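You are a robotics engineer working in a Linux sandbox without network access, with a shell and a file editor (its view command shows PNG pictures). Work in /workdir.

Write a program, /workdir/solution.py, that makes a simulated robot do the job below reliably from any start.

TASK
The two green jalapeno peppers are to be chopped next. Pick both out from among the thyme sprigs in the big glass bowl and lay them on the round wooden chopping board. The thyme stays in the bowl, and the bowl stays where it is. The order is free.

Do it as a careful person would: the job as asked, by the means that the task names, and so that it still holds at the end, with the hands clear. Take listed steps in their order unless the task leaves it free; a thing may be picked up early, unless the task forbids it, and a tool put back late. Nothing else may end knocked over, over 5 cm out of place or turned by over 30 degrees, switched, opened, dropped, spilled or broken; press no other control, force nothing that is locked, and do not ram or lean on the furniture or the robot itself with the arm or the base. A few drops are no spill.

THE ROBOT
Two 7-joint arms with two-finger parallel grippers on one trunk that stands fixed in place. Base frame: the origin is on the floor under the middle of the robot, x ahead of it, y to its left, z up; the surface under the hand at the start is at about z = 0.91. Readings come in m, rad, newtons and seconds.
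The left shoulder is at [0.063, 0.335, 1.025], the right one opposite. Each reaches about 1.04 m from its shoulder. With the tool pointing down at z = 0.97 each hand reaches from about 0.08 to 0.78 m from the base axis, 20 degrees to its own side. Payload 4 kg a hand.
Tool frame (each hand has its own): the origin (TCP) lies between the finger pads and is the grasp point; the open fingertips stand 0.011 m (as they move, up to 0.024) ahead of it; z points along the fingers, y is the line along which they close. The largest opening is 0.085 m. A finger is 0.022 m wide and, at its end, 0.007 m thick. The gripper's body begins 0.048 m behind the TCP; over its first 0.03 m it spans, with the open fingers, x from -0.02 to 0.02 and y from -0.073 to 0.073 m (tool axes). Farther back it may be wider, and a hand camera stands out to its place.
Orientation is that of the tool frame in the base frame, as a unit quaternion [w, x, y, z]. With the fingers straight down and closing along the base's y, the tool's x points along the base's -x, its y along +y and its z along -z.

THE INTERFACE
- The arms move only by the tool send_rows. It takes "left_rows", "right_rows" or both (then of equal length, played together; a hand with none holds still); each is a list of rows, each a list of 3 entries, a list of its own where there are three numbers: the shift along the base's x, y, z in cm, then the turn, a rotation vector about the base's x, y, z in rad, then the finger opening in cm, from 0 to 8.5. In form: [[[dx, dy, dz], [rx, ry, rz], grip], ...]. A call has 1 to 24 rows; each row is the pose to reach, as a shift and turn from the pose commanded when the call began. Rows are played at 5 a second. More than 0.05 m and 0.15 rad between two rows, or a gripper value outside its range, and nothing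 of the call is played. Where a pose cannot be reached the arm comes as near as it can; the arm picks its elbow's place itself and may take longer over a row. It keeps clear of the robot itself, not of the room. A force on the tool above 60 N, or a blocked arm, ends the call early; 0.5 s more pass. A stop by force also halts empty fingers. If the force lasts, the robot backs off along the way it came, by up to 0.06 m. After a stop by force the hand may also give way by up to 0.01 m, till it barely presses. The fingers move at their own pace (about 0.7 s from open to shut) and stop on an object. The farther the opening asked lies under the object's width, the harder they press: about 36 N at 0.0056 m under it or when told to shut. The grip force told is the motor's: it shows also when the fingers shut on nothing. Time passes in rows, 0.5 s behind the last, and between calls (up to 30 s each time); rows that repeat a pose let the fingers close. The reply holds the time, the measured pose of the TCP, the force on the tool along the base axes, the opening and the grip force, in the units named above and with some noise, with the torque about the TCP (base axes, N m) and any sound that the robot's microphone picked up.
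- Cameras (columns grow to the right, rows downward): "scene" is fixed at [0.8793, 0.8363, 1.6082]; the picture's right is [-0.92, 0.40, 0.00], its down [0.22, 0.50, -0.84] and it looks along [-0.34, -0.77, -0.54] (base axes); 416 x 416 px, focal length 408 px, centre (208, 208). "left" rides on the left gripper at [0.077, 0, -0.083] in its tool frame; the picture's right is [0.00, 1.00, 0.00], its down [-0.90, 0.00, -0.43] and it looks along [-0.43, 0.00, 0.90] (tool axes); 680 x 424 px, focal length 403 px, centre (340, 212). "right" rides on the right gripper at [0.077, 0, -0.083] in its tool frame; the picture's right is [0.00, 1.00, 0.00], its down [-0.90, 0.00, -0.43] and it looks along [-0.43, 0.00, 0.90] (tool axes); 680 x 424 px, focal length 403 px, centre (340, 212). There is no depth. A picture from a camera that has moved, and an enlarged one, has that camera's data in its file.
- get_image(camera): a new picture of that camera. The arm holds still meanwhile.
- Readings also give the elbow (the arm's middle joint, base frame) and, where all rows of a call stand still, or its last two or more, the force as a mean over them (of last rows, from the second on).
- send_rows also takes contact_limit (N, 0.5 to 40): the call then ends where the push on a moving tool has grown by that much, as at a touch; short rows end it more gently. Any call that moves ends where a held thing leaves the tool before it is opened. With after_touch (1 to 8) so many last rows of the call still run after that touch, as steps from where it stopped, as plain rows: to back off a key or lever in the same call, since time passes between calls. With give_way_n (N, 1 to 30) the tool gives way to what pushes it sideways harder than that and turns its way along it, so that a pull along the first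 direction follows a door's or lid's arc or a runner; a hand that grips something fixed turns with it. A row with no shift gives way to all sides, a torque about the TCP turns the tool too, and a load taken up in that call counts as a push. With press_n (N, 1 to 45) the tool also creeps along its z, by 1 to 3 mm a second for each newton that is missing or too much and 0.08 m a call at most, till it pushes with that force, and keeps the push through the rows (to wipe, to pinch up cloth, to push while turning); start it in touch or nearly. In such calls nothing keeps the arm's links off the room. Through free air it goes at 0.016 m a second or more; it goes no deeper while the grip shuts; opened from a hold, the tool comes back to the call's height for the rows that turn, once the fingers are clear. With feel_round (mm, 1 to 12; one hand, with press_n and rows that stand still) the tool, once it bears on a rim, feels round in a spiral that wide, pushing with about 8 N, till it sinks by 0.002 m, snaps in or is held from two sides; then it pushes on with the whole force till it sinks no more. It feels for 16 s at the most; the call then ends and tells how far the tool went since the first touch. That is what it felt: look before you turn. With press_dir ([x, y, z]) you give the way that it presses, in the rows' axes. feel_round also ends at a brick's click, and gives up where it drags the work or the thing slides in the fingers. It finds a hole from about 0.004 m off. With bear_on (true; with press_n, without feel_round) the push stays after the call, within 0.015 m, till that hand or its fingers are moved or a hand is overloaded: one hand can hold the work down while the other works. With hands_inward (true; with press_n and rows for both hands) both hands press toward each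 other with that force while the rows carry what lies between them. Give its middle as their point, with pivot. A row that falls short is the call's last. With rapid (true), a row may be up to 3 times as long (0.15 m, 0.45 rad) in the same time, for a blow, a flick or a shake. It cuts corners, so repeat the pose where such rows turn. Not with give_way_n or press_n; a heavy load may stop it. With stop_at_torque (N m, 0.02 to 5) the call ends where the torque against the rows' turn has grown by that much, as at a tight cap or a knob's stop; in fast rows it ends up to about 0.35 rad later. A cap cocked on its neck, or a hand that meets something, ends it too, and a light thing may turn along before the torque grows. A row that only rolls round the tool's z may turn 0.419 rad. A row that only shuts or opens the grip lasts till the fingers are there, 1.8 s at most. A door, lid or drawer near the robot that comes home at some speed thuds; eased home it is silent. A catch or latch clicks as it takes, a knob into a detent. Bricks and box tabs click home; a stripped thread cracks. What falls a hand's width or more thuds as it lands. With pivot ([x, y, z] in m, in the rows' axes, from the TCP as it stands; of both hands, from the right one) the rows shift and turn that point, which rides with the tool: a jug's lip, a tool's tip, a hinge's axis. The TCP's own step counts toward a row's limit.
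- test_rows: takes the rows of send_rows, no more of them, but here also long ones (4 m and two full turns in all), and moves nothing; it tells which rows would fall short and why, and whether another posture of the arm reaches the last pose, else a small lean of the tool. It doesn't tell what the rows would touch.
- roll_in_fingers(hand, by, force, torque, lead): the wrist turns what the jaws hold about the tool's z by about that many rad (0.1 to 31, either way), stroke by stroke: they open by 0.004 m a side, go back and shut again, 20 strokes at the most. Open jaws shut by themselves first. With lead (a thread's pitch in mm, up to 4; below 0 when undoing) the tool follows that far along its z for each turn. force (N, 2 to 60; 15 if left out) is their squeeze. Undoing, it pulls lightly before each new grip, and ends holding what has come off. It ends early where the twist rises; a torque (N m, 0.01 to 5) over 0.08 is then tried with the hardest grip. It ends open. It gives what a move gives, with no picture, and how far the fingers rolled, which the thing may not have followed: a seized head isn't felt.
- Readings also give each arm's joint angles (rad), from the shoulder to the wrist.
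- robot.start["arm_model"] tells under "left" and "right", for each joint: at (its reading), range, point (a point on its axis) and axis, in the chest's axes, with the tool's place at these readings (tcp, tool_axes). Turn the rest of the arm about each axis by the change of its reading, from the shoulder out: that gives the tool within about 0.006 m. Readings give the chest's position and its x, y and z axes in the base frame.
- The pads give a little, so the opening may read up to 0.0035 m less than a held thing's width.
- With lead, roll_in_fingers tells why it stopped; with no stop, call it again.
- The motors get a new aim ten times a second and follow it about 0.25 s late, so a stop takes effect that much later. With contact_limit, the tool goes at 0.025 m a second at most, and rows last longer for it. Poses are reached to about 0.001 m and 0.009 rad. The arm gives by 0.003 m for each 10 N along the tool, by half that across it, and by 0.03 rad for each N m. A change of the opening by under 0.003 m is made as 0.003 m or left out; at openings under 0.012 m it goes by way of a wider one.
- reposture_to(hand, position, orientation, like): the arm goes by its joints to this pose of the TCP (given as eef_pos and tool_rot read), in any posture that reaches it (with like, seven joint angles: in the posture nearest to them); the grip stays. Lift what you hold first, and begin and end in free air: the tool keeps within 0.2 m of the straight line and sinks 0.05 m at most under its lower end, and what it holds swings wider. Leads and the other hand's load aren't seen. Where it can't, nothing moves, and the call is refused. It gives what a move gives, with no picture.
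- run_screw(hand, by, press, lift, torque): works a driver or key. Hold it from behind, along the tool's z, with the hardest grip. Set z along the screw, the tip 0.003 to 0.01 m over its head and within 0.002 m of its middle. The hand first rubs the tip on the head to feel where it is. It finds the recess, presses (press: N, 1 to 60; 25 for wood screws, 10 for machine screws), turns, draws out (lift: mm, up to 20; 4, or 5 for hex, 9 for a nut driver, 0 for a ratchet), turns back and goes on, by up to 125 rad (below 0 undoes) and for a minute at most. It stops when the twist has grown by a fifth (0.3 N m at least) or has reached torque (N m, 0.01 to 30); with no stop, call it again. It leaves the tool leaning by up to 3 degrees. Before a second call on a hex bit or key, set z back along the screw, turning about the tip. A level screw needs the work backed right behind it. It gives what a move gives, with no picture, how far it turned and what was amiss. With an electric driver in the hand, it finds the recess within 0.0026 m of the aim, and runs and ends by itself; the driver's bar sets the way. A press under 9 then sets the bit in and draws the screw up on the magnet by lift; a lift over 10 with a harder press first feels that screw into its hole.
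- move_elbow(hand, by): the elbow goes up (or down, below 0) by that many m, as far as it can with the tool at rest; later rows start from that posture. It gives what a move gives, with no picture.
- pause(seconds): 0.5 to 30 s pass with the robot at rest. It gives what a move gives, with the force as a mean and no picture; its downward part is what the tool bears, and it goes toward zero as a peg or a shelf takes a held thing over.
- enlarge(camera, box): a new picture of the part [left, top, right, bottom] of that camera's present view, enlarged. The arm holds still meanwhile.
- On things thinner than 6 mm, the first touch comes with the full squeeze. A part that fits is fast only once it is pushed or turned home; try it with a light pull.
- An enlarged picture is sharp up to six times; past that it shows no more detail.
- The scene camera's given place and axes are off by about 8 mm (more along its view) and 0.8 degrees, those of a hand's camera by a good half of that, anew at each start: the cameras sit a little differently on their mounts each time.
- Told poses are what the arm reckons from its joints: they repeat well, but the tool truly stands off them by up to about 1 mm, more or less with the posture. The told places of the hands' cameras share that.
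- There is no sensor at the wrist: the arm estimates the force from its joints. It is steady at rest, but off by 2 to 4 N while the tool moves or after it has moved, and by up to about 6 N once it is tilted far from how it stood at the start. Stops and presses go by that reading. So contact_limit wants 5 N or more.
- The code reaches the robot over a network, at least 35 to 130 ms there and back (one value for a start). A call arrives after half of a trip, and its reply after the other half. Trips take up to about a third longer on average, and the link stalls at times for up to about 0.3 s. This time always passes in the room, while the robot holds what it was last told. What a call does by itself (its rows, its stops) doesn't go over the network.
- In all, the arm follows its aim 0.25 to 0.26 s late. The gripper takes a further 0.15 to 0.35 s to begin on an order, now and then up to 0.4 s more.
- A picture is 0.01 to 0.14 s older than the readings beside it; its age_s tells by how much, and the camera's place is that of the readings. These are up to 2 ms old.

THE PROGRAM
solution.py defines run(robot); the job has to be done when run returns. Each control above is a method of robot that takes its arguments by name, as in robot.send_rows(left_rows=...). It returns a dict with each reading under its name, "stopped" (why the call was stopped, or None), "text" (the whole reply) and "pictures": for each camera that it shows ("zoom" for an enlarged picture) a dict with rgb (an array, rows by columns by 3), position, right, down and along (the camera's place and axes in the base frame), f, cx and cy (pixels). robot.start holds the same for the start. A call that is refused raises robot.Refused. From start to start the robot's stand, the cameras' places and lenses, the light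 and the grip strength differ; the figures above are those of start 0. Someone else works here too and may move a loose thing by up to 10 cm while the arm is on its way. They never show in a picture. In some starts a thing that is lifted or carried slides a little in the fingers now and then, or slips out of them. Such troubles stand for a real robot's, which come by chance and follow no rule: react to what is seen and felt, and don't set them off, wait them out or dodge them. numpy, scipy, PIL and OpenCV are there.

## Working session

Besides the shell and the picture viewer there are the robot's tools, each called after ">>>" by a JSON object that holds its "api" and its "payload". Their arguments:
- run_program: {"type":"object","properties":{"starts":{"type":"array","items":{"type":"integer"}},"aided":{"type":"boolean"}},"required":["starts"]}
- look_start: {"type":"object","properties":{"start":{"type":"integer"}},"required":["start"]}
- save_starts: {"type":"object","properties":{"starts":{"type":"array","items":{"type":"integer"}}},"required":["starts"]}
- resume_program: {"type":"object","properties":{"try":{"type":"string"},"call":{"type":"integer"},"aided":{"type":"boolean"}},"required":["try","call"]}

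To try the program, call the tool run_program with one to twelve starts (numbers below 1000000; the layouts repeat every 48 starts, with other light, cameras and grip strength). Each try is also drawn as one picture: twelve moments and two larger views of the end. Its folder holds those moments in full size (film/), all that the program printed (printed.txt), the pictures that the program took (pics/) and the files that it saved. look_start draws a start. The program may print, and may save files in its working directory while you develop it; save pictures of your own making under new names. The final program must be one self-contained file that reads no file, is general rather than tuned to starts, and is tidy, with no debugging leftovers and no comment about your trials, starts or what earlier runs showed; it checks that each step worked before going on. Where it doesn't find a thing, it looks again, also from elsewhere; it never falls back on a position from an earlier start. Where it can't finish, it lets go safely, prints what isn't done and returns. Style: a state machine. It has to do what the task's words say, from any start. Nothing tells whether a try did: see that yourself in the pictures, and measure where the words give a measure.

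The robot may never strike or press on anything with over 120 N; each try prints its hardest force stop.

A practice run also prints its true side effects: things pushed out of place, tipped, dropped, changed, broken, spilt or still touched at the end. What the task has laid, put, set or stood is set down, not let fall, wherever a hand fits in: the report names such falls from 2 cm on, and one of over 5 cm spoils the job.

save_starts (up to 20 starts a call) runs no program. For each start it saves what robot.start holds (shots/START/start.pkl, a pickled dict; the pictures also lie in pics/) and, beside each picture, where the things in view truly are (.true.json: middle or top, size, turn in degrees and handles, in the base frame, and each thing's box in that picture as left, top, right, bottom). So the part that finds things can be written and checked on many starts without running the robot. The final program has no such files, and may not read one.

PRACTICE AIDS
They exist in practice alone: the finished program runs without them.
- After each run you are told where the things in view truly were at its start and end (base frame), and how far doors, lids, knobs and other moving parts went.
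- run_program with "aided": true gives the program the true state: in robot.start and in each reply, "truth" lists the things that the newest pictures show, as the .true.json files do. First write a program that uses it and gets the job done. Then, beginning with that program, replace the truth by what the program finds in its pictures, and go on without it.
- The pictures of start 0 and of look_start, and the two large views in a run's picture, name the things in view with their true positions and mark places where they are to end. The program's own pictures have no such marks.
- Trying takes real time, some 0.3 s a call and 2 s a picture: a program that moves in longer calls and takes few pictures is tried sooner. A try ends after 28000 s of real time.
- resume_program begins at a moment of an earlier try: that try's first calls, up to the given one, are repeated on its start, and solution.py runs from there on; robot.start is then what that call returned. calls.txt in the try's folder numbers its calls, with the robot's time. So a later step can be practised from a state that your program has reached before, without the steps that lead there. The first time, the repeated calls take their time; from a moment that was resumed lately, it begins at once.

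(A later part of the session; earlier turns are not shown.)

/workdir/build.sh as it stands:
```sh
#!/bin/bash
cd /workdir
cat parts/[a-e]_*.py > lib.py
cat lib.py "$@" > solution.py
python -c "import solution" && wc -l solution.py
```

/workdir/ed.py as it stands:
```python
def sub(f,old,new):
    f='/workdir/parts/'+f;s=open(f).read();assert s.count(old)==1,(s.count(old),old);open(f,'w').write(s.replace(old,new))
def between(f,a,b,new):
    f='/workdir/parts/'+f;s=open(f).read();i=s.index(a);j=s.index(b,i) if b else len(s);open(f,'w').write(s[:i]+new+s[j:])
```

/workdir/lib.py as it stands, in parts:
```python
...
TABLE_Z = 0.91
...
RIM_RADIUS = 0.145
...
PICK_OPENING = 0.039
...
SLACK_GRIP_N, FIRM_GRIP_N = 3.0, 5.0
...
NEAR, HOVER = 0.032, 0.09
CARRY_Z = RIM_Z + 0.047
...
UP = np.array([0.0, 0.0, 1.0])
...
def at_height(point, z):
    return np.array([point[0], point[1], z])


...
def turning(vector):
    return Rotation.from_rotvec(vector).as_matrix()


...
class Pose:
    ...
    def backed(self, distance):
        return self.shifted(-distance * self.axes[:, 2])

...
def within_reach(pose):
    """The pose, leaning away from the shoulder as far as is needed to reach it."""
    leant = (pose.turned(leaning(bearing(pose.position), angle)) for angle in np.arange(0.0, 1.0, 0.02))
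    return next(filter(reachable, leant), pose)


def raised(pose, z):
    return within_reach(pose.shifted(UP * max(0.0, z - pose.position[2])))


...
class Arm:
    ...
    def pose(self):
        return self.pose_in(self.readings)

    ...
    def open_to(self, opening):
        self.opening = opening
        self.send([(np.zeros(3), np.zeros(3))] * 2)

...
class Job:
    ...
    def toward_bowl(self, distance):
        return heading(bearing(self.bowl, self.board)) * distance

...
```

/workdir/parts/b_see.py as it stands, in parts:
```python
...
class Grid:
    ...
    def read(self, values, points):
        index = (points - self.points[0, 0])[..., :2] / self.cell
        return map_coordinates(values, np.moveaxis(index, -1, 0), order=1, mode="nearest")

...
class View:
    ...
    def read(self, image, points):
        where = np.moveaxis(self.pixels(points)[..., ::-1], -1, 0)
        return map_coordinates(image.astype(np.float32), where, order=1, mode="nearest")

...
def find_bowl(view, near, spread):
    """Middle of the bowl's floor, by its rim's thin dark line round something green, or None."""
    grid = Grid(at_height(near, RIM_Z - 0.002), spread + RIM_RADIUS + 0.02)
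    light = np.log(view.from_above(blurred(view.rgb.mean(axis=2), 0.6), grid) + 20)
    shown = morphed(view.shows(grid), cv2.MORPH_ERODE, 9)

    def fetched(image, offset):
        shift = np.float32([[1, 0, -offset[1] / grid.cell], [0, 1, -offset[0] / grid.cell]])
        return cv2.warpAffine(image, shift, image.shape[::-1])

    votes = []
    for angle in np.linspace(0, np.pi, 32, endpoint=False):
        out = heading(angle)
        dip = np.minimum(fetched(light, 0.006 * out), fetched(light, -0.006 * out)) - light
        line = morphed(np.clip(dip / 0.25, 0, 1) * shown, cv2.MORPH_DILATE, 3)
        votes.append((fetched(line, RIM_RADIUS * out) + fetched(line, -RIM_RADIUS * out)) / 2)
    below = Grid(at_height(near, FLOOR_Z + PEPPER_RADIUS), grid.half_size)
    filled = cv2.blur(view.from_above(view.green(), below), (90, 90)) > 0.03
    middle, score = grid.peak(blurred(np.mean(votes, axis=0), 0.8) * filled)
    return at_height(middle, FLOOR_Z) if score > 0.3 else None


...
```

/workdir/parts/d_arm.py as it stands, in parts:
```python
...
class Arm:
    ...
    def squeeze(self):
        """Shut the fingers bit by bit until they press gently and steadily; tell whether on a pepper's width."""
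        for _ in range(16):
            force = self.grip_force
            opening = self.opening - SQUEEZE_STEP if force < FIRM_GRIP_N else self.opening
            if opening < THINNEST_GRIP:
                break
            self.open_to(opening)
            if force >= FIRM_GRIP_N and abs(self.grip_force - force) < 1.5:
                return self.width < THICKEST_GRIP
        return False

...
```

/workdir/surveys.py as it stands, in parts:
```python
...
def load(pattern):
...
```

```bash
cd /workdir && python - <<'E'
from ed import *
sub('b_see.py','if score > 0.3 else None','if score > 0.37 else None')
sub('d_arm.py','if force >= FIRM_GRIP_N and abs(self.grip_force - force) < 1.5:','if min(force, self.grip_force) >= FIRM_GRIP_N and abs(self.grip_force - force) < 1.5:')
E
cat sc/hot.py | head -50; ls runs/017_start30; head -30 runs/017_start30/calls.txt; python - <<'E'
import pickle
L=pickle.load(open('/workdir/runs/017_start30/log.pkl','rb'))
print([k for k in L[0][1]])
for t,r in L:
    if t in('grip','lift','carry','lay') and 'right_finger_force' in r: print(t,r['t'],r['right_gripper_width'],r['right_finger_force'])
E
```

```text
def _scenario(job, spy, line):
    arm = job.arm
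    rng = np.random.default_rng(int(abs(spy.start['right_eef_pos'][0]) * 1e4 + abs(spy.start['right_eef_pos'][1]) * 1e4)); res = []
    def tr(sz=None):
        js = [u for u in arm.readings['truth'] if 'jala' in u['name']]
        u = min(js, key=lambda u: np.linalg.norm(np.array(u['centre']) - arm.pose.position)) if sz is None else [u for u in js if u['size'][0] == sz][0]
        return u['size'][0], np.array(u['centre']), np.radians(u['yaw']), u['tilt']
    def lay():
        home = job.laying
        arm.travel(within_reach(home.backed(NEAR)), home.shifted(UP * 0.018), step=0.015); arm.picture()
        sz, c, yh, _ = tr(); off = arm.pose.position - c; shut = arm.opening
        board = np.array([u for u in spy.start['truth'] if 'board' in u['name']][0]['centre'])
        y00 = np.radians(-19); G = job.grasp.pose.axes
        def over(c, y): return within_reach(Pose(at_height(c + turning(UP * (y - yh)) @ off, home.position[2]), turning(UP * (np.radians(45) + wrapped(y - np.radians(45), np.pi) - y00)) @ G))
        y2 = yh
        for k in range(80):
            v = k % 4
            rel = np.array([(0.026, -0.066, 0), (0.075, -0.065, 0)][v // 2]) + np.r_[rng.uniform(-0.006, 0.006, 2), 0]
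            y = np.radians(61) + rng.uniform(-0.12, 0.12)
            if abs(wrapped(y2 - np.radians(45))) > np.pi / 2: y -= np.pi
            goal = over(board + rel, y); goal = within_reach(goal.turned(leaning(np.radians(61), rng.uniform(-0.05, 0.15))))
            arm.follow([arm.pose.shifted(UP * 0.02), goal.shifted(UP * 0.02), goal.shifted(UP * 0.008)], 0.04)
            arm.feel_toward(goal.shifted(-UP * 0.014), 0.0016, 0.019)
            _, c0, y0, t0 = tr(sz); fz = arm.readings['right_wrist_force'][2]; f = arm.grip_force
            arm.open_to(arm.opening + 1.5 * SQUEEZE_STEP if v % 2 == 0 else PICK_OPENING)
            _, c1, y1, t1 = tr(sz)
            arm.open_to(PICK_OPENING)
            _, c2, y2, t2 = tr(sz)
            res.append(dict(v=v, sz=sz, fz=fz, c=[c0, c1, c2], y=[y0, y1, y2], t=[t0, t1, t2], ok=f, board=board))
            _pk.dump(res, open('res.pkl', 'wb')); del spy.log[60:]
            if c2[2] < 0.945: break
            p = over(c2, y2)
            arm.follow([within_reach(arm.pose.backed(NEAR + 0.01)), within_reach(p.backed(NEAR + 0.01)), p] if arm.short_of(p) > 0.02 else [arm.pose.shifted(UP * 0.003), p], 0.02)
            arm.open_to(shut)
        return State.END
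    job.lay = lay
calls.txt
film
film.png
log.pkl
pics
pics.pkl
printed.txt
solution.py
1 2.9 s reposture_to
2 11.4 s reposture_to
3 11.6 s get_image
4 12.2 s get_image
5 15.5 s send_rows
6 15.7 s get_image
7 18.3 s send_rows
8 18.5 s get_image
9 20.1 s send_rows
10 20.2 s get_image
11 24.9 s send_rows
12 25.1 s get_image
13 26.4 s send_rows
14 28.8 s send_rows
15 29.0 s get_image
16 30.6 s send_rows
17 32.1 s send_rows
18 33.2 s send_rows
19 34.7 s send_rows
20 36.2 s send_rows
21 37.6 s send_rows
22 38.7 s send_rows
23 39.9 s send_rows
24 40.0 s get_image
25 41.7 s send_rows
26 41.8 s get_image
27 46.7 s send_rows
28 46.9 s get_image
29 48.7 s send_rows
30 48.9 s get_image
['stopped', 'text', 't', 'left_eef_pos', 'left_tool_rot', 'left_wrist_force', 'left_torque', 'left_gripper_width', 'left_finger_force', 'left_joint angles', 'left_elbow', 'right_eef_pos', 'right_tool_rot', 'right_wrist_force', 'right_torque', 'right_gripper_width', 'right_finger_force', 'right_joint angles', 'right_elbow', 'chest position', 'chest axes', 'truth', 'pictures', 'arm_model']
grip 26.4 0.0391 0.0
grip 28.8 0.0391 0.0
grip 30.6 0.0363 0.1
grip 32.1 0.0332 0.0
grip 33.2 0.0291 0.5
grip 34.7 0.0264 0.1
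grip 36.2 0.0251 3.8
grip 37.6 0.0245 12.1
grip 38.7 0.0245 11.8
lift 39.9 0.0245 12.2
lift 41.7 0.0245 11.7
carry 46.7 0.0245 11.2
lay 48.7 0.0245 12.4
lay 52.6 0.0245 11.9
grip 71.7 0.0387 0.0
grip 74.0 0.0387 0.0
grip 75.6 0.036 0.1
grip 77.2 0.0329 0.0
grip 78.7 0.0301 0.0
grip 80.2 0.0273 0.4
grip 81.7 0.0264 7.0
grip 82.7 0.0264 7.7
lift 83.9 0.0264 7.7
lift 85.7 0.0264 7.8
carry 89.9 0.0264 8.1
lay 91.7 0.0264 7.1
lay 95.3 0.0264 7.9
```

```bash
cd /workdir && cat > mksc.py <<'E'
"""python mksc.py body.py 0:name 1:name ... -> sc/cur.py"""
import sys,pickle
m={}
for a in sys.argv[2:]:
    s,n=a.split(':');S=pickle.load(open(f'shots/{s}/start.pkl','rb'));m[n+'@'+s]=list(S['right_eef_pos'][:2])+list(S['left_eef_pos'][:2])+[float(S['pictures']['right']['f'])/1000]
open('sc/cur.py','w').write('\n_CASES = %r\ndef _case(spy):\n    S = spy.start; k = np.array(list(S["right_eef_pos"][:2]) + list(S["left_eef_pos"][:2]) + [S["pictures"]["right"]["f"] / 1000])\n    return min(_CASES, key=lambda n: np.linalg.norm(k - _CASES[n])).split("@")[0]\n'%m+open(sys.argv[1]).read())
E
cat > sc/slip.py <<'E'

def _scenario(job, spy, line):
    arm = job.arm; case = _case(spy); line.append('<%s>' % case); done = []
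    def drop():
        shut = arm.opening; arm.open_to(PICK_OPENING); done.append(1); line.append('DROP')
        return shut
    def place(xyz, yaw=0.0):
        home = arm.pose
        g = within_reach(Pose(np.array(xyz), turning(UP * yaw) @ job.grasp.pose.axes))
        travel0(raised(g, CARRY_Z), g, step=0.02); shut = drop()
        travel0(within_reach(g.backed(NEAR)), raised(g, CARRY_Z), home, step=0.02); arm.open_to(shut)
    travel0 = arm.travel; n = Counter()
    def travel(*goals, **k):
        n[spy.tag] += 1; here = (spy.tag, n[spy.tag])
        if not done and here == ('carry', 1) and case in ('edge', 'rim'):
            g = goals[0] if case == 'edge' else within_reach(Pose(at_height(job.bowl - job.toward_bowl(RIM_RADIUS + 0.004), CARRY_Z), arm.pose.axes))
            travel0(g, **k); arm.open_to(drop()); return False
        r = travel0(*goals, **k)
        if not done:
            if (case, here) in (('low', ('lift', 1)), ('high', ('lift', 2)), ('spot', ('carry', 1)), ('second', ('carry', 2)), ('high2', ('lift', 4))): arm.open_to(drop()); return False
            if here == ('lift', 2):
                if case == 'thyme': place(job.bowl + (0.0, 0.045, 0.06)); return False
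                if case == 'counter': place(at_height(job.bowl + (-0.25, 0.02, 0), TABLE_Z + 0.035)); return False
                if case == 'far': place(at_height(job.bowl + (-0.08, -0.25, 0), TABLE_Z + 0.035)); return False
                if case == 'wall': place(job.bowl + (-0.085, -0.02, 0.065), -1.1); return False
        return r
    arm.travel = travel
E
python mksc.py sc/slip.py 0:low 1:high 2:thyme 3:edge 4:rim 5:counter 6:spot 7:second 8:wall 9:far 10:high2 11:high && ./build.sh parts/z_dev.py sc/cur.py
```

```text
1120 solution.py
```

>>> {"api": "run_program", "payload": {"starts": [0,1,2,3,4,5,6,7,8,9,10,11], "aided": true}}

```text
start 0: the program ran to its end; ended at 151 s after 99 calls; force stops 0; side effects: none; picture: runs/018_start0/film.png
truly, at the start (base frame, m): jalapeno pepper middle [0.757, -0.23, 0.931], turned -78.0 degrees; round chopping board middle [0.636, 0.15, 0.925], turned -155.0 degrees; jalapeno pepper middle [0.701, -0.229, 0.93], turned -19.0 degrees; peeled onion middle [0.522, 0.063, 0.966], turned -89.0 degrees; green onion trimming middle [0.46, -0.044, 0.912], turned -55.0 degrees; garlic chip middle [0.606, 0.066, 0.942], turned -72.0 degrees; onion peel middle [0.555, -0.518, 0.958], turned -18.0 degrees; onion peel middle [0.541, -0.511, 0.93], turned -90.0 degrees; dishwasher program dial middle [0.383, 0.2, 0.777], turned to 0.0 degrees (shut 0.0, open 240.0); green onion trimming middle [0.563, -0.496, 0.916], turned -10.0 degrees; onion peel middle [0.57, -0.509, 0.934], turned -17.0 degrees; scrap tub middle [0.575, -0.515, 0.952], turned -90.0 degrees; glass mixing bowl middle [0.739, -0.198, 0.96], turned -90.0 degrees; onion peel middle [0.562, -0.523, 0.938], turned -49.0 degrees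; onion peel middle [0.572, -0.541, 0.965], turned 89.0 degrees; dishwasher start button middle [0.392, -0.08, 0.771], slid to -0.0 (shut 0.0, open 0.002)
truly, at the end (base frame, m): jalapeno pepper middle [0.733, 0.025, 0.952], turned -127.0 degrees; round chopping board middle [0.636, 0.15, 0.925], turned -155.0 degrees; jalapeno pepper middle [0.719, 0.102, 0.953], turned 72.0 degrees; peeled onion middle [0.522, 0.063, 0.966], turned -89.0 degrees; garlic chip middle [0.606, 0.066, 0.942], turned -72.0 degrees; silicone spatula middle [0.475, 0.45, 0.916], turned 70.0 degrees; salt shaker middle [0.6, 0.535, 0.954], turned -90.0 degrees; green onion trimming middle [0.46, -0.044, 0.912], turned -55.0 degrees; thyme sprig middle [0.754, -0.15, 0.932], turned 4.0 degrees; glass mixing bowl middle [0.739, -0.198, 0.96], turned -90.0 degrees; thyme sprig middle [0.769, -0.165, 0.942], turned 1.0 degrees; thyme sprig middle [0.768, -0.17, 0.93], turned 1.0 degrees; thyme sprig middle [0.776, -0.181, 0.943], turned -4.0 degrees
truly, parts that move: dishwasher program dial turns from 0 (shut) to 240 (open) degrees: 0 at the start, 0 to 0 on the way, 0 at the end; dishwasher start button slides from 0 (shut) to 2 (open) mm: -0 at the start, -0 to -0 on the way, -0 at the end
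   ! grip ['stopped:stopped in row 1 (right hand): the held thing left the tool; the commanded pose is now the']
Both peppers lie on the chopping board.
<low> choose(BOWL c0.6 r6) grip(16N) DROP lift[a pepper slipped out of the fingers] choose(BOWL c1.0 r17) grip(12N) carry lay(-1mm) choose(BOWL c0.1 r8) grip(12N) carry lay(2mm) verify t=150

start 1: the program ran to its end; ended at 145 s after 101 calls; force stops 0; side effects: none; picture: runs/018_start1/film.png
truly, at the start (base frame, m): jalapeno pepper middle [0.807, -0.18, 0.931], turned -78.0 degrees; round chopping board middle [0.686, 0.2, 0.925], turned -155.0 degrees; jalapeno pepper middle [0.751, -0.179, 0.93], turned -19.0 degrees; peeled onion middle [0.572, 0.113, 0.966], turned -89.0 degrees; green onion trimming middle [0.51, 0.006, 0.912], turned -55.0 degrees; garlic chip middle [0.656, 0.116, 0.942], turned -72.0 degrees; dishwasher start button middle [0.442, -0.03, 0.771], slid to -0.0 (shut 0.0, open 0.002); dishwasher program dial middle [0.433, 0.25, 0.777], turned to 0.0 degrees (shut 0.0, open 240.0)
truly, at the end (base frame, m): jalapeno pepper middle [0.768, 0.065, 0.952], turned -116.0 degrees; round chopping board middle [0.686, 0.2, 0.925], turned -155.0 degrees; jalapeno pepper middle [0.768, 0.165, 0.953], turned 62.0 degrees; peeled onion middle [0.572, 0.113, 0.966], turned -89.0 degrees; garlic chip middle [0.656, 0.116, 0.942], turned -72.0 degrees; silicone spatula middle [0.525, 0.5, 0.916], turned 70.0 degrees; green onion trimming middle [0.51, 0.006, 0.912], turned -55.0 degrees; glass mixing bowl middle [0.789, -0.148, 0.96], turned -90.0 degrees; thyme sprig middle [0.804, -0.1, 0.932], turned 4.0 degrees; salt shaker middle [0.65, 0.585, 0.954], turned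 -90.0 degrees; thyme sprig middle [0.819, -0.115, 0.942], turned 1.0 degrees; thyme sprig middle [0.818, -0.12, 0.93], turned 1.0 degrees; thyme sprig middle [0.826, -0.13, 0.943], turned -6.0 degrees; dishwasher power button middle [0.442, 0.31, 0.771], slid to -0.0 (shut 0.0, open 0.002)
truly, parts that move: dishwasher start button slides from 0 (shut) to 2 (open) mm: -0 at the start, -0 to -0 on the way, -0 at the end; dishwasher program dial turns from 0 (shut) to 240 (open) degrees: 0 at the start, 0 to 0 on the way, 0 at the end; dishwasher power button slides from 0 (shut) to 2 (open) mm: -0 at the start, -0 to -0 on the way, -0 at the end
Both peppers lie on the chopping board.
<high> choose(BOWL c1.1 r7) grip(12N) DROP lift[a pepper slipped out of the fingers] choose(BOWL c1.4 r7) grip(13N) carry lay(0mm) choose(BOWL c0.5 r8) grip(10N) carry lay(0mm) verify t=145

start 2: the program ran to its end; ended at 147 s after 102 calls; force stops 0; side effects: thyme was pushed out of place; picture: runs/018_start2/film.png
truly, at the start (base frame, m): jalapeno pepper middle [0.757, -0.13, 0.931], turned -78.0 degrees; round chopping board middle [0.636, 0.25, 0.925], turned -155.0 degrees; jalapeno pepper middle [0.701, -0.129, 0.93], turned -19.0 degrees; peeled onion middle [0.522, 0.163, 0.966], turned -89.0 degrees; green onion trimming middle [0.46, 0.056, 0.912], turned -55.0 degrees; garlic chip middle [0.606, 0.166, 0.942], turned -72.0 degrees; dishwasher start button middle [0.392, 0.02, 0.771], slid to -0.0 (shut 0.0, open 0.002); onion peel middle [0.555, -0.418, 0.958], turned -18.0 degrees; onion peel middle [0.54, -0.411, 0.93], turned -90.0 degrees; dishwasher program dial middle [0.383, 0.3, 0.777], turned to 0.0 degrees (shut 0.0,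 open 240.0); scrap tub middle [0.575, -0.415, 0.952], turned -90.0 degrees; onion peel middle [0.57, -0.409, 0.934], turned -17.0 degrees; onion peel middle [0.572, -0.441, 0.965], turned 88.0 degrees; onion peel middle [0.562, -0.423, 0.938], turned -49.0 degrees
truly, at the end (base frame, m): jalapeno pepper middle [0.723, 0.213, 0.952], turned -90.0 degrees; round chopping board middle [0.636, 0.25, 0.925], turned -155.0 degrees; jalapeno pepper middle [0.715, 0.106, 0.953], turned -93.0 degrees; peeled onion middle [0.522, 0.163, 0.966], turned -89.0 degrees; garlic chip middle [0.606, 0.166, 0.942], turned -72.0 degrees; silicone spatula middle [0.475, 0.55, 0.916], turned 70.0 degrees; green onion trimming middle [0.46, 0.056, 0.912], turned -55.0 degrees; glass mixing bowl middle [0.739, -0.098, 0.96], turned -90.0 degrees; thyme sprig middle [0.754, -0.049, 0.932], turned 6.0 degrees; salt shaker middle [0.6, 0.635, 0.954], turned -90.0 degrees; thyme sprig middle [0.767, -0.059, 0.938], turned -3.0 degrees; dishwasher power button middle [0.392, 0.36, 0.771], slid to -0.0 (shut 0.0, open 0.002); dishwasher program dial middle [0.383, 0.3, 0.777], turned to 0.0 degrees (shut 0.0, open 240.0); thyme sprig middle [0.772, -0.082, 0.944], turned -4.0 degrees; thyme sprig middle [0.768, -0.076, 0.93], turned 6.0 degrees; thyme sprig middle [0.773, -0.105, 0.943], turned -13.0 degrees
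truly, parts that move: dishwasher start button slides from 0 (shut) to 2 (open) mm: -0 at the start, -0 to -0 on the way, -0 at the end; dishwasher program dial turns from 0 (shut) to 240 (open) degrees: 0 at the start, 0 to 0 on the way, 0 at the end; dishwasher power button slides from 0 (shut) to 2 (open) mm: -0 at the start, -0 to -0 on the way, -0 at the end
Both peppers lie on the chopping board.
<thyme> choose(BOWL c1.2 r5) grip(11N) DROP lift[a pepper slipped out of the fingers] choose(BOWL c1.3 r9) grip(10N) carry lay(-1mm) choose(BOWL c2.6 r-3) grip(13N) carry lay(4mm) verify t=147

start 3: the program ran to its end; ended at 143 s after 102 calls; force stops 0; side effects: none; picture: runs/018_start3/film.png
truly, at the start (base frame, m): jalapeno pepper middle [0.707, -0.18, 0.931], turned -78.0 degrees; round chopping board middle [0.586, 0.2, 0.925], turned -155.0 degrees; jalapeno pepper middle [0.651, -0.179, 0.93], turned -19.0 degrees; peeled onion middle [0.472, 0.113, 0.966], turned -89.0 degrees; green onion trimming middle [0.41, 0.006, 0.912], turned -55.0 degrees; garlic chip middle [0.556, 0.116, 0.942], turned -72.0 degrees; onion peel middle [0.522, -0.491, 0.965], turned 88.0 degrees; onion peel middle [0.505, -0.468, 0.958], turned -18.0 degrees; onion peel middle [0.49, -0.461, 0.93], turned -90.0 degrees; onion peel middle [0.512, -0.473, 0.938], turned -49.0 degrees; onion peel middle [0.519, -0.498, 0.93], turned 6.0 degrees; scrap tub middle [0.525, -0.465, 0.952], turned -90.0 degrees; onion peel middle [0.543, -0.487, 0.949], turned 20.0 degrees; onion peel middle [0.52, -0.459, 0.934], turned -17.0 degrees; onion peel middle [0.554, -0.471, 0.933], turned -86.0 degrees; dishwasher program dial middle [0.333, 0.25, 0.777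], turned to 0.0 degrees (shut 0.0, open 240.0)
truly, at the end (base frame, m): jalapeno pepper middle [0.675, 0.075, 0.952], turned -149.0 degrees; round chopping board middle [0.586, 0.2, 0.925], turned -155.0 degrees; jalapeno pepper middle [0.693, 0.168, 0.952], turned 75.0 degrees; peeled onion middle [0.472, 0.113, 0.966], turned -89.0 degrees; garlic chip middle [0.556, 0.116, 0.942], turned -72.0 degrees; silicone spatula middle [0.425, 0.5, 0.916], turned 70.0 degrees; salt shaker middle [0.55, 0.585, 0.954], turned -90.0 degrees; green onion trimming middle [0.41, 0.006, 0.912], turned -55.0 degrees; thyme sprig middle [0.704, -0.1, 0.932], turned 4.0 degrees; glass mixing bowl middle [0.689, -0.148, 0.96], turned -90.0 degrees; thyme sprig middle [0.719, -0.115, 0.942], turned 1.0 degrees; thyme sprig middle [0.718, -0.12, 0.93], turned 1.0 degrees; thyme sprig middle [0.726, -0.132, 0.943], turned -4.0 degrees; butter pat middle [0.684, 0.526, 0.923]; thyme sprig middle [0.724, -0.152, 0.943], turned -15.0 degrees; dishwasher program dial middle [0.333, 0.25, 0.777], turned to 0.0 degrees (shut 0.0, open 240.0)
truly, parts that move: dishwasher program dial turns from 0 (shut) to 240 (open) degrees: 0 at the start, 0 to 0 on the way, 0 at the end
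Both peppers lie on the chopping board.
<edge> choose(BOWL c0.6 r6) grip(9N) DROP carry[a pepper slipped out of the fingers] choose(BOARD c0.6 r35) grip(9N) carry lay(-0mm) choose(BOWL c0.1 r9) grip(6N) carry lay(-0mm) verify t=142

start 4: the program ran to its end; ended at 256 s after 170 calls; force stops 0; side effects: none; picture: runs/018_start4/film.png
truly, at the start (base frame, m): jalapeno pepper middle [0.757, -0.18, 0.931], turned -78.0 degrees; round chopping board middle [0.636, 0.2, 0.925], turned -155.0 degrees; jalapeno pepper middle [0.701, -0.179, 0.93], turned -19.0 degrees; peeled onion middle [0.522, 0.113, 0.966], turned -89.0 degrees; green onion trimming middle [0.46, 0.006, 0.912], turned -55.0 degrees; garlic chip middle [0.606, 0.116, 0.942], turned -72.0 degrees; dishwasher program dial middle [0.383, 0.25, 0.777], turned to 0.0 degrees (shut 0.0, open 240.0); dishwasher start button middle [0.392, -0.03, 0.771], slid to -0.0 (shut 0.0, open 0.002); dishwasher power button middle [0.392, 0.31, 0.771], slid to -0.0 (shut 0.0, open 0.002); onion peel middle [0.555, -0.468, 0.958], turned -18.0 degrees; onion peel middle [0.54, -0.461, 0.93], turned -90.0 degrees; green onion trimming middle [0.563, -0.446, 0.916], turned -10.0 degrees; onion peel middle [0.57, -0.459, 0.934], turned -17.0 degrees; glass mixing bowl middle [0.739, -0.148, 0.96], turned -90.0 degrees; scrap tub middle [0.575, -0.465, 0.952], turned -90.0 degrees
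truly, at the end (base frame, m): jalapeno pepper middle [0.757, -0.18, 0.931], turned -78.0 degrees; round chopping board middle [0.636, 0.2, 0.925], turned -155.0 degrees; jalapeno pepper middle [0.707, 0.088, 0.952], turned -24.0 degrees; garlic chip middle [0.606, 0.116, 0.942], turned -72.0 degrees; peeled onion middle [0.522, 0.113, 0.966], turned -89.0 degrees; thyme sprig middle [0.754, -0.1, 0.932], turned 4.0 degrees; thyme sprig middle [0.769, -0.115, 0.942], turned 1.0 degrees; corn cob middle [0.92, 0.068, 0.934], turned -113.0 degrees; glass mixing bowl middle [0.739, -0.148, 0.96], turned -90.0 degrees; thyme sprig middle [0.768, -0.12, 0.93], turned 1.0 degrees; thyme sprig middle [0.776, -0.132, 0.943], turned -4.0 degrees; thyme sprig middle [0.777, -0.14, 0.932], turned -3.0 degrees; thyme sprig middle [0.772, -0.152, 0.943], turned -15.0 degrees; green onion trimming middle [0.46, 0.006, 0.912], turned -55.0 degrees; thyme sprig middle [0.781, -0.154, 0.933], turned -10.0 degrees; silicone spatula middle [0.475, 0.5, 0.916], turned 70.0 degrees
truly, parts that move: dishwasher program dial turns from 0 (shut) to 240 (open) degrees: 0 at the start, 0 to 0 on the way, 0 at the end; dishwasher start button slides from 0 (shut) to 2 (open) mm: -0 at the start, -0 to -0 on the way, -0 at the end; dishwasher power button slides from 0 (shut) to 2 (open) mm: -0 at the start, -0 to -0 on the way, -0 at the end
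   ! carry ['right hand out of reach, approached as far as the arm can:row 12 (row 12: joint 7 at its end (1 is at the shoulder); short by 0.006 m and 0.14 rad)']
   ! carry ['right hand out of reach, approached as far as the arm can:row 1 (row 1: joint 7 at its end (1 is at the shoulder); short by 0.005 m and 0.087 rad)']
   ! carry ['right hand out of reach, approached as far as the arm can:row 12 (row 12: joint 7 at its end (1 is at the shoulder); short by 0.006 m and 0.122 rad)']
   ! carry ['right hand out of reach, approached as far as the arm can:row 1 (row 1: joint 7 at its end (1 is at the shoulder); short by 0.004 m and 0.087 rad)']
   ! carry ['right hand out of reach, approached as far as the arm can:row 12 (row 12: joint 7 at its end (1 is at the shoulder); short by 0.005 m and 0.105 rad)']
   ! carry ['right hand out of reach, approached as far as the arm can:row 1 (row 1: joint 7 at its end (1 is at the shoulder); short by 0.005 m and 0.105 rad)']
   ! carry ['right hand out of reach, approached as far as the arm can:row 12 (row 12: joint 7 at its end (1 is at the shoulder); short by 0.004 m and 0.087 rad)']
   ! carry ['right hand out of reach, approached as far as the arm can:row 1 (row 1: joint 7 at its end (1 is at the shoulder); short by 0.004 m and 0.105 rad)']
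Not done: 1 of 2 peppers were last seen on the board; None.
<rim> choose(BOWL c0.9 r6) grip(12N) DROP carry[a pepper slipped out of the fingers] choose(BOARD c0.6 r30) grip(7N) carry BLOCKED a pose is out of reach put_back recover choose(BOARD c0.6 r31) grip(8N) carry BLOCKED a pose is out of reach put_back recover choose(BOARD c0.6 r30) grip(8N) carry BLOCKED a pose is out of reach put_back recover choose(BOARD c0.6 r30) grip(8N) carry BLOCKED a pose is out of reach put_back recover t=256

start 5: the program ran to its end; ended at 112 s after 79 calls; force stops 0; side effects: none; picture: runs/018_start5/film.png
truly, at the start (base frame, m): jalapeno pepper middle [0.757, -0.23, 0.931], turned -78.0 degrees; round chopping board middle [0.636, 0.15, 0.925], turned -155.0 degrees; jalapeno pepper middle [0.701, -0.229, 0.93], turned -19.0 degrees; peeled onion middle [0.522, 0.063, 0.966], turned -89.0 degrees; green onion trimming middle [0.46, -0.044, 0.912], turned -55.0 degrees; garlic chip middle [0.606, 0.066, 0.942], turned -72.0 degrees; dishwasher program dial middle [0.383, 0.2, 0.777], turned to 0.0 degrees (shut 0.0, open 240.0)
truly, at the end (base frame, m): jalapeno pepper middle [0.719, 0.113, 0.953], turned -92.0 degrees; round chopping board middle [0.636, 0.15, 0.925], turned -155.0 degrees; jalapeno pepper middle [0.482, -0.176, 0.922], turned -19.0 degrees; peeled onion middle [0.522, 0.063, 0.966], turned -89.0 degrees; garlic chip middle [0.606, 0.066, 0.942], turned -72.0 degrees; silicone spatula middle [0.475, 0.45, 0.916], turned 70.0 degrees; salt shaker middle [0.6, 0.535, 0.954], turned -90.0 degrees; green onion trimming middle [0.46, -0.044, 0.912], turned -55.0 degrees; thyme sprig middle [0.754, -0.15, 0.932], turned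 4.0 degrees; glass mixing bowl middle [0.739, -0.198, 0.96], turned -90.0 degrees; thyme sprig middle [0.769, -0.165, 0.942], turned 1.0 degrees; thyme sprig middle [0.768, -0.17, 0.93], turned 1.0 degrees; thyme sprig middle [0.776, -0.182, 0.943], turned -4.0 degrees
truly, parts that move: dishwasher program dial turns from 0 (shut) to 240 (open) degrees: 0 at the start, 0 to 0 on the way, 0 at the end; dishwasher start button slides from 0 (shut) to 2 (open) mm: -0 at the start, -0 to -0 on the way, -0 at the end
Both peppers lie on the chopping board.
<counter> choose(BOWL c0.5 r7) grip(13N) DROP lift[a pepper slipped out of the fingers] choose(BOWL c0.6 r10) grip(11N) carry lay(-1mm) verify[a pepper does not lie still on the board] verify t=112

start 6: the program ran to its end; ended at 148 s after 103 calls; force stops 0; side effects: none; picture: runs/018_start6/film.png
truly, at the start (base frame, m): jalapeno pepper middle [0.807, -0.18, 0.931], turned -78.0 degrees; round chopping board middle [0.686, 0.2, 0.925], turned -155.0 degrees; jalapeno pepper middle [0.751, -0.179, 0.93], turned -19.0 degrees; peeled onion middle [0.572, 0.113, 0.966], turned -89.0 degrees; green onion trimming middle [0.51, 0.006, 0.912], turned -55.0 degrees; garlic chip middle [0.656, 0.116, 0.942], turned -72.0 degrees; dishwasher program dial middle [0.433, 0.25, 0.777], turned to 0.0 degrees (shut 0.0, open 240.0); dishwasher start button middle [0.442, -0.03, 0.771], slid to -0.0 (shut 0.0, open 0.002); dishwasher power button middle [0.442, 0.31, 0.771], slid to -0.0 (shut 0.0, open 0.002)
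truly, at the end (base frame, m): jalapeno pepper middle [0.773, 0.08, 0.953], turned -105.0 degrees; round chopping board middle [0.686, 0.2, 0.925], turned -155.0 degrees; jalapeno pepper middle [0.841, 0.152, 0.952], turned 29.0 degrees; peeled onion middle [0.572, 0.113, 0.966], turned -89.0 degrees; garlic chip middle [0.656, 0.116, 0.942], turned -72.0 degrees; silicone spatula middle [0.525, 0.5, 0.916], turned 70.0 degrees; green onion trimming middle [0.51, 0.006, 0.912], turned -55.0 degrees; glass mixing bowl middle [0.789, -0.148, 0.96], turned -90.0 degrees; thyme sprig middle [0.804, -0.1, 0.932], turned 4.0 degrees; salt shaker middle [0.65, 0.585, 0.954], turned -90.0 degrees; thyme sprig middle [0.819, -0.115, 0.942], turned 1.0 degrees; thyme sprig middle [0.818, -0.12, 0.93], turned 1.0 degrees; thyme sprig middle [0.826, -0.132, 0.943], turned -4.0 degrees; dishwasher power button middle [0.442, 0.31, 0.771], slid to -0.0 (shut 0.0, open 0.002)
truly, parts that move: dishwasher program dial turns from 0 (shut) to 240 (open) degrees: 0 at the start, 0 to 0 on the way, 0 at the end; dishwasher start button slides from 0 (shut) to 2 (open) mm: -0 at the start, -0 to -0 on the way, -0 at the end; dishwasher power button slides from 0 (shut) to 2 (open) mm: -0 at the start, -0 to -0 on the way, -0 at the end
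   ! grip ['stopped:stopped in row 2 (right hand): the held thing left the tool; the commanded pose is now the']
Both peppers lie on the chopping board.
<spot> choose(BOWL c1.2 r6) grip(11N) DROP carry[a pepper slipped out of the fingers] choose(BOARD c0.5 r30) grip(10N) carry lay(1mm) choose(BOWL c0.5 r10) grip(11N) carry lay(-1mm) verify t=148

start 7: the program ran to its end; ended at 139 s after 102 calls; force stops 0; side effects: none; picture: runs/018_start7/film.png
truly, at the start (base frame, m): jalapeno pepper middle [0.757, -0.13, 0.931], turned -78.0 degrees; round chopping board middle [0.636, 0.25, 0.925], turned -155.0 degrees; jalapeno pepper middle [0.701, -0.129, 0.93], turned -19.0 degrees; peeled onion middle [0.522, 0.163, 0.966], turned -89.0 degrees; green onion trimming middle [0.46, 0.056, 0.912], turned -55.0 degrees; garlic chip middle [0.606, 0.166, 0.942], turned -72.0 degrees; onion peel middle [0.555, -0.418, 0.958], turned -18.0 degrees; onion peel middle [0.54, -0.411, 0.93], turned -90.0 degrees; dishwasher start button middle [0.392, 0.02, 0.771], slid to -0.0 (shut 0.0, open 0.002); green onion trimming middle [0.563, -0.396, 0.916], turned -10.0 degrees; onion peel middle [0.57, -0.409, 0.934], turned -17.0 degrees; scrap tub middle [0.575, -0.415, 0.952], turned -90.0 degrees; onion peel middle [0.562, -0.423, 0.938], turned -49.0 degrees; onion peel middle [0.572, -0.441, 0.965], turned 88.0 degrees; glass mixing bowl middle [0.739, -0.098, 0.96], turned -90.0 degrees; dishwasher program dial middle [0.383, 0.3, 0.777], turned to 0.0 degrees (shut 0.0, open 240.0)
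truly, at the end (base frame, m): jalapeno pepper middle [0.603, 0.211, 0.953], turned -137.0 degrees; round chopping board middle [0.636, 0.25, 0.925], turned -155.0 degrees; jalapeno pepper middle [0.714, 0.21, 0.952], turned 61.0 degrees; peeled onion middle [0.522, 0.163, 0.966], turned -89.0 degrees; garlic chip middle [0.606, 0.166, 0.942], turned -72.0 degrees; silicone spatula middle [0.475, 0.55, 0.916], turned 70.0 degrees; green onion trimming middle [0.46, 0.056, 0.912], turned -55.0 degrees; glass mixing bowl middle [0.739, -0.098, 0.96], turned -90.0 degrees; thyme sprig middle [0.754, -0.05, 0.932], turned 4.0 degrees; salt shaker middle [0.6, 0.635, 0.954], turned -90.0 degrees; thyme sprig middle [0.769, -0.065, 0.942], turned 1.0 degrees; dishwasher power button middle [0.392, 0.36, 0.771], slid to -0.0 (shut 0.0, open 0.002); thyme sprig middle [0.768, -0.07, 0.93], turned 1.0 degrees; dishwasher program dial middle [0.383, 0.3, 0.777], turned to 0.0 degrees (shut 0.0, open 240.0); thyme sprig middle [0.776, -0.082, 0.943], turned -4.0 degrees; thyme sprig middle [0.773, -0.102, 0.943], turned -15.0 degrees
truly, parts that move: dishwasher start button slides from 0 (shut) to 2 (open) mm: -0 at the start, -0 to -0 on the way, -0 at the end; dishwasher program dial turns from 0 (shut) to 240 (open) degrees: 0 at the start, 0 to 0 on the way, 0 at the end; dishwasher power button slides from 0 (shut) to 2 (open) mm: -0 at the start, -0 to -0 on the way, -0 at the end
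Both peppers lie on the chopping board.
<second> choose(BOWL c1.3 r7) grip(5N) carry lay(-1mm) choose(BOWL c0.4 r9) grip(14N) DROP carry[a pepper slipped out of the fingers] choose(BOARD c0.6 r23) grip(11N) carry lay(1mm) verify t=138

start 8: the program ran to its end; ended at 156 s after 105 calls; force stops 0; side effects: none; picture: runs/018_start8/film.png
truly, at the start (base frame, m): jalapeno pepper middle [0.707, -0.18, 0.931], turned -78.0 degrees; round chopping board middle [0.586, 0.2, 0.925], turned -155.0 degrees; jalapeno pepper middle [0.651, -0.179, 0.93], turned -19.0 degrees; peeled onion middle [0.472, 0.113, 0.966], turned -89.0 degrees; green onion trimming middle [0.41, 0.006, 0.912], turned -55.0 degrees; garlic chip middle [0.556, 0.116, 0.942], turned -72.0 degrees; onion peel middle [0.522, -0.491, 0.965], turned 88.0 degrees; onion peel middle [0.505, -0.468, 0.958], turned -18.0 degrees; onion peel middle [0.49, -0.461, 0.93], turned -90.0 degrees; onion peel middle [0.512, -0.473, 0.938], turned -49.0 degrees; onion peel middle [0.519, -0.498, 0.93], turned 6.0 degrees; scrap tub middle [0.525, -0.465, 0.952], turned -90.0 degrees; onion peel middle [0.543, -0.487, 0.949], turned 20.0 degrees; onion peel middle [0.52, -0.459, 0.934], turned -17.0 degrees; onion peel middle [0.554, -0.471, 0.933], turned -86.0 degrees; dishwasher program dial middle [0.333, 0.25, 0.777], turned to 0.0 degrees (shut 0.0, open 240.0)
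truly, at the end (base frame, m): jalapeno pepper middle [0.676, 0.169, 0.953], turned -105.0 degrees; round chopping board middle [0.586, 0.2, 0.925], turned -155.0 degrees; jalapeno pepper middle [0.681, 0.087, 0.953], turned -134.0 degrees; peeled onion middle [0.472, 0.113, 0.966], turned -89.0 degrees; garlic chip middle [0.556, 0.116, 0.942], turned -72.0 degrees; silicone spatula middle [0.425, 0.5, 0.916], turned 70.0 degrees; salt shaker middle [0.55, 0.585, 0.954], turned -90.0 degrees; green onion trimming middle [0.41, 0.006, 0.912], turned -55.0 degrees; thyme sprig middle [0.704, -0.1, 0.932], turned 4.0 degrees; glass mixing bowl middle [0.689, -0.148, 0.96], turned -90.0 degrees; thyme sprig middle [0.719, -0.115, 0.942], turned 1.0 degrees; thyme sprig middle [0.718, -0.12, 0.93], turned 1.0 degrees; thyme sprig middle [0.726, -0.131, 0.943], turned -4.0 degrees; thyme sprig middle [0.723, -0.153, 0.943], turned -15.0 degrees; dishwasher program dial middle [0.333, 0.25, 0.777], turned to 0.0 degrees (shut 0.0, open 240.0)
truly, parts that move: dishwasher program dial turns from 0 (shut) to 240 (open) degrees: 0 at the start, 0 to 0 on the way, 0 at the end
   ! grip ['stopped:stopped in row 1 (right hand): the held thing left the tool; the commanded pose is now the']
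   ! grip ['stopped:stopped in row 2 (right hand): the held thing left the tool; the commanded pose is now the']
Both peppers lie on the chopping board.
<wall> choose(BOWL c0.6 r6) grip(14N) DROP lift[a pepper slipped out of the fingers] choose(BOWL c0.6 r7) grip(17N) carry lay(-2mm) choose(BOWL c0.8 r10) grip(12N) carry lay(1mm) verify t=156

start 9: the program ran to its end; ended at 104 s after 71 calls; force stops 0; side effects: none; picture: runs/018_start9/film.png
truly, at the start (base frame, m): jalapeno pepper middle [0.757, -0.18, 0.931], turned -78.0 degrees; round chopping board middle [0.636, 0.2, 0.925], turned -155.0 degrees; jalapeno pepper middle [0.701, -0.179, 0.93], turned -19.0 degrees; peeled onion middle [0.522, 0.113, 0.966], turned -89.0 degrees; green onion trimming middle [0.46, 0.006, 0.912], turned -55.0 degrees; garlic chip middle [0.606, 0.116, 0.942], turned -72.0 degrees; dishwasher program dial middle [0.383, 0.25, 0.777], turned to 0.0 degrees (shut 0.0, open 240.0); dishwasher start button middle [0.392, -0.03, 0.771], slid to -0.0 (shut 0.0, open 0.002); dishwasher power button middle [0.392, 0.31, 0.771], slid to -0.0 (shut 0.0, open 0.002); onion peel middle [0.555, -0.468, 0.958], turned -18.0 degrees; onion peel middle [0.54, -0.461, 0.93], turned -90.0 degrees; green onion trimming middle [0.563, -0.446, 0.916], turned -10.0 degrees; glass mixing bowl middle [0.739, -0.148, 0.96], turned -90.0 degrees
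truly, at the end (base frame, m): jalapeno pepper middle [0.719, 0.168, 0.953], turned -94.0 degrees; round chopping board middle [0.636, 0.2, 0.925], turned -155.0 degrees; jalapeno pepper middle [0.649, -0.394, 0.922], turned -19.0 degrees; peeled onion middle [0.522, 0.113, 0.966], turned -89.0 degrees; garlic chip middle [0.606, 0.116, 0.942], turned -72.0 degrees; silicone spatula middle [0.475, 0.5, 0.916], turned 70.0 degrees; green onion trimming middle [0.46, 0.006, 0.912], turned -55.0 degrees; salt shaker middle [0.6, 0.585, 0.954], turned -90.0 degrees; glass mixing bowl middle [0.739, -0.148, 0.96], turned -90.0 degrees; thyme sprig middle [0.754, -0.1, 0.932], turned 4.0 degrees; thyme sprig middle [0.769, -0.115, 0.942], turned 1.0 degrees; thyme sprig middle [0.768, -0.12, 0.93], turned 1.0 degrees; dishwasher power button middle [0.392, 0.31, 0.771], slid to -0.0 (shut 0.0, open 0.002); thyme sprig middle [0.776, -0.132, 0.943], turned -4.0 degrees; thyme sprig middle [0.774, -0.152, 0.943], turned -15.0 degrees; dishwasher program dial middle [0.383, 0.25, 0.777], turned to 0.0 degrees (shut 0.0, open 240.0)
truly, parts that move: dishwasher program dial turns from 0 (shut) to 240 (open) degrees: 0 at the start, 0 to 0 on the way, 0 at the end; dishwasher start button slides from 0 (shut) to 2 (open) mm: -0 at the start, -0 to -0 on the way, -0 at the end; dishwasher power button slides from 0 (shut) to 2 (open) mm: -0 at the start, -0 to -0 on the way, -0 at the end
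Both peppers lie on the chopping board.
<far> choose(BOWL c0.9 r6) grip(9N) DROP lift[a pepper slipped out of the fingers] choose(BOWL c0.9 r10) grip(9N) carry lay(-2mm) verify t=104

start 10: the program ran to its end; ended at 136 s after 100 calls; force stops 0; side effects: thyme was pushed out of place; picture: runs/018_start10/film.png
truly, at the start (base frame, m): jalapeno pepper middle [0.757, -0.23, 0.931], turned -78.0 degrees; round chopping board middle [0.636, 0.15, 0.925], turned -155.0 degrees; jalapeno pepper middle [0.701, -0.229, 0.93], turned -19.0 degrees; peeled onion middle [0.522, 0.063, 0.966], turned -89.0 degrees; green onion trimming middle [0.46, -0.044, 0.912], turned -55.0 degrees; garlic chip middle [0.606, 0.066, 0.942], turned -72.0 degrees; onion peel middle [0.555, -0.518, 0.958], turned -18.0 degrees; onion peel middle [0.54, -0.511, 0.93], turned -90.0 degrees; scrap tub middle [0.575, -0.515, 0.952], turned -90.0 degrees; onion peel middle [0.57, -0.509, 0.934], turned -17.0 degrees; green onion trimming middle [0.563, -0.496, 0.916], turned -10.0 degrees; onion peel middle [0.562, -0.523, 0.938], turned -49.0 degrees; onion peel middle [0.572, -0.541, 0.965], turned 88.0 degrees; onion peel middle [0.593, -0.537, 0.949], turned 20.0 degrees; onion peel middle [0.604, -0.521, 0.933], turned -86.0 degrees; onion peel middle [0.569, -0.548, 0.93], turned 6.0 degrees
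truly, at the end (base frame, m): jalapeno pepper middle [0.718, 0.019, 0.952], turned -117.0 degrees; round chopping board middle [0.636, 0.15, 0.925], turned -155.0 degrees; jalapeno pepper middle [0.719, 0.11, 0.952], turned 61.0 degrees; peeled onion middle [0.522, 0.063, 0.966], turned -89.0 degrees; garlic chip middle [0.606, 0.066, 0.942], turned -72.0 degrees; silicone spatula middle [0.475, 0.45, 0.916], turned 70.0 degrees; salt shaker middle [0.6, 0.535, 0.954], turned -90.0 degrees; green onion trimming middle [0.46, -0.044, 0.912], turned -55.0 degrees; thyme sprig middle [0.759, -0.125, 0.943], turned -10.0 degrees; thyme sprig middle [0.758, -0.127, 0.932], turned -8.0 degrees; hob front left knob middle [0.54, 0.665, 0.93], turned to 0.0 degrees (shut 0.0, open 160.0); thyme sprig middle [0.77, -0.138, 0.94], turned -19.0 degrees; glass mixing bowl middle [0.739, -0.198, 0.96], turned -90.0 degrees; thyme sprig middle [0.771, -0.157, 0.93], turned -14.0 degrees; thyme sprig middle [0.777, -0.181, 0.943], turned -27.0 degrees; thyme sprig middle [0.779, -0.178, 0.932], turned -13.0 degrees
truly, parts that move: hob front left knob turns from 0 (shut) to 160 (open) degrees: 0 at the start, 0 to 0 on the way, 0 at the end
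   ! grip ['stopped:stopped in row 2 (right hand): the held thing left the tool; the commanded pose is now the']
Both peppers lie on the chopping board.
<high2> choose(BOWL c0.5 r6) grip(19N) carry lay(-0mm) choose(BOWL c0.1 r9) grip(14N) DROP lift[a pepper slipped out of the fingers] choose(BOWL c0.2 r8) grip(14N) carry lay(1mm) verify t=136

start 11: the program ran to its end; ended at 145 s after 99 calls; force stops 0; side effects: none; picture: runs/018_start11/film.png
truly, at the start (base frame, m): jalapeno pepper middle [0.807, -0.18, 0.931], turned -78.0 degrees; round chopping board middle [0.686, 0.2, 0.925], turned -155.0 degrees; jalapeno pepper middle [0.751, -0.179, 0.93], turned -19.0 degrees; peeled onion middle [0.572, 0.113, 0.966], turned -89.0 degrees; green onion trimming middle [0.51, 0.006, 0.912], turned -55.0 degrees; garlic chip middle [0.656, 0.116, 0.942], turned -72.0 degrees; onion peel middle [0.605, -0.468, 0.958], turned -18.0 degrees; onion peel middle [0.59, -0.461, 0.93], turned -90.0 degrees; green onion trimming middle [0.613, -0.446, 0.916], turned -10.0 degrees; onion peel middle [0.62, -0.459, 0.934], turned -17.0 degrees; scrap tub middle [0.625, -0.465, 0.952], turned -90.0 degrees; onion peel middle [0.612, -0.473, 0.938], turned -49.0 degrees; onion peel middle [0.622, -0.491, 0.965], turned 88.0 degrees; dishwasher start button middle [0.442, -0.03, 0.771], slid to -0.0 (shut 0.0, open 0.002); onion peel middle [0.643, -0.487, 0.949], turned 20.0 degrees; dishwasher program dial middle [0.433, 0.25, 0.777], turned to 0.0 degrees (shut 0.0, open 240.0)
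truly, at the end (base frame, m): jalapeno pepper middle [0.783, 0.181, 0.952], turned -28.0 degrees; round chopping board middle [0.686, 0.2, 0.925], turned -155.0 degrees; jalapeno pepper middle [0.767, 0.079, 0.953], turned 42.0 degrees; peeled onion middle [0.572, 0.113, 0.966], turned -89.0 degrees; garlic chip middle [0.656, 0.116, 0.942], turned -72.0 degrees; silicone spatula middle [0.525, 0.5, 0.916], turned 70.0 degrees; green onion trimming middle [0.51, 0.006, 0.912], turned -55.0 degrees; glass mixing bowl middle [0.789, -0.148, 0.96], turned -90.0 degrees; salt shaker middle [0.65, 0.585, 0.954], turned -90.0 degrees; thyme sprig middle [0.804, -0.1, 0.932], turned 4.0 degrees; thyme sprig middle [0.819, -0.115, 0.942], turned 1.0 degrees; thyme sprig middle [0.818, -0.12, 0.93], turned 1.0 degrees; dishwasher power button middle [0.442, 0.31, 0.771], slid to -0.0 (shut 0.0, open 0.002); thyme sprig middle [0.826, -0.131, 0.943], turned -5.0 degrees
truly, parts that move: dishwasher start button slides from 0 (shut) to 2 (open) mm: -0 at the start, -0 to -0 on the way, -0 at the end; dishwasher program dial turns from 0 (shut) to 240 (open) degrees: 0 at the start, 0 to 0 on the way, 0 at the end; dishwasher power button slides from 0 (shut) to 2 (open) mm: -0 at the start, -0 to -0 on the way, -0 at the end
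Both peppers lie on the chopping board.
<high> choose(BOWL c1.3 r6) grip(12N) DROP lift[a pepper slipped out of the fingers] choose(BOWL c1.8 r3) grip(12N) carry lay(-1mm) choose(BOWL c1.1 r24) grip(11N) carry lay(-1mm) verify t=145
```

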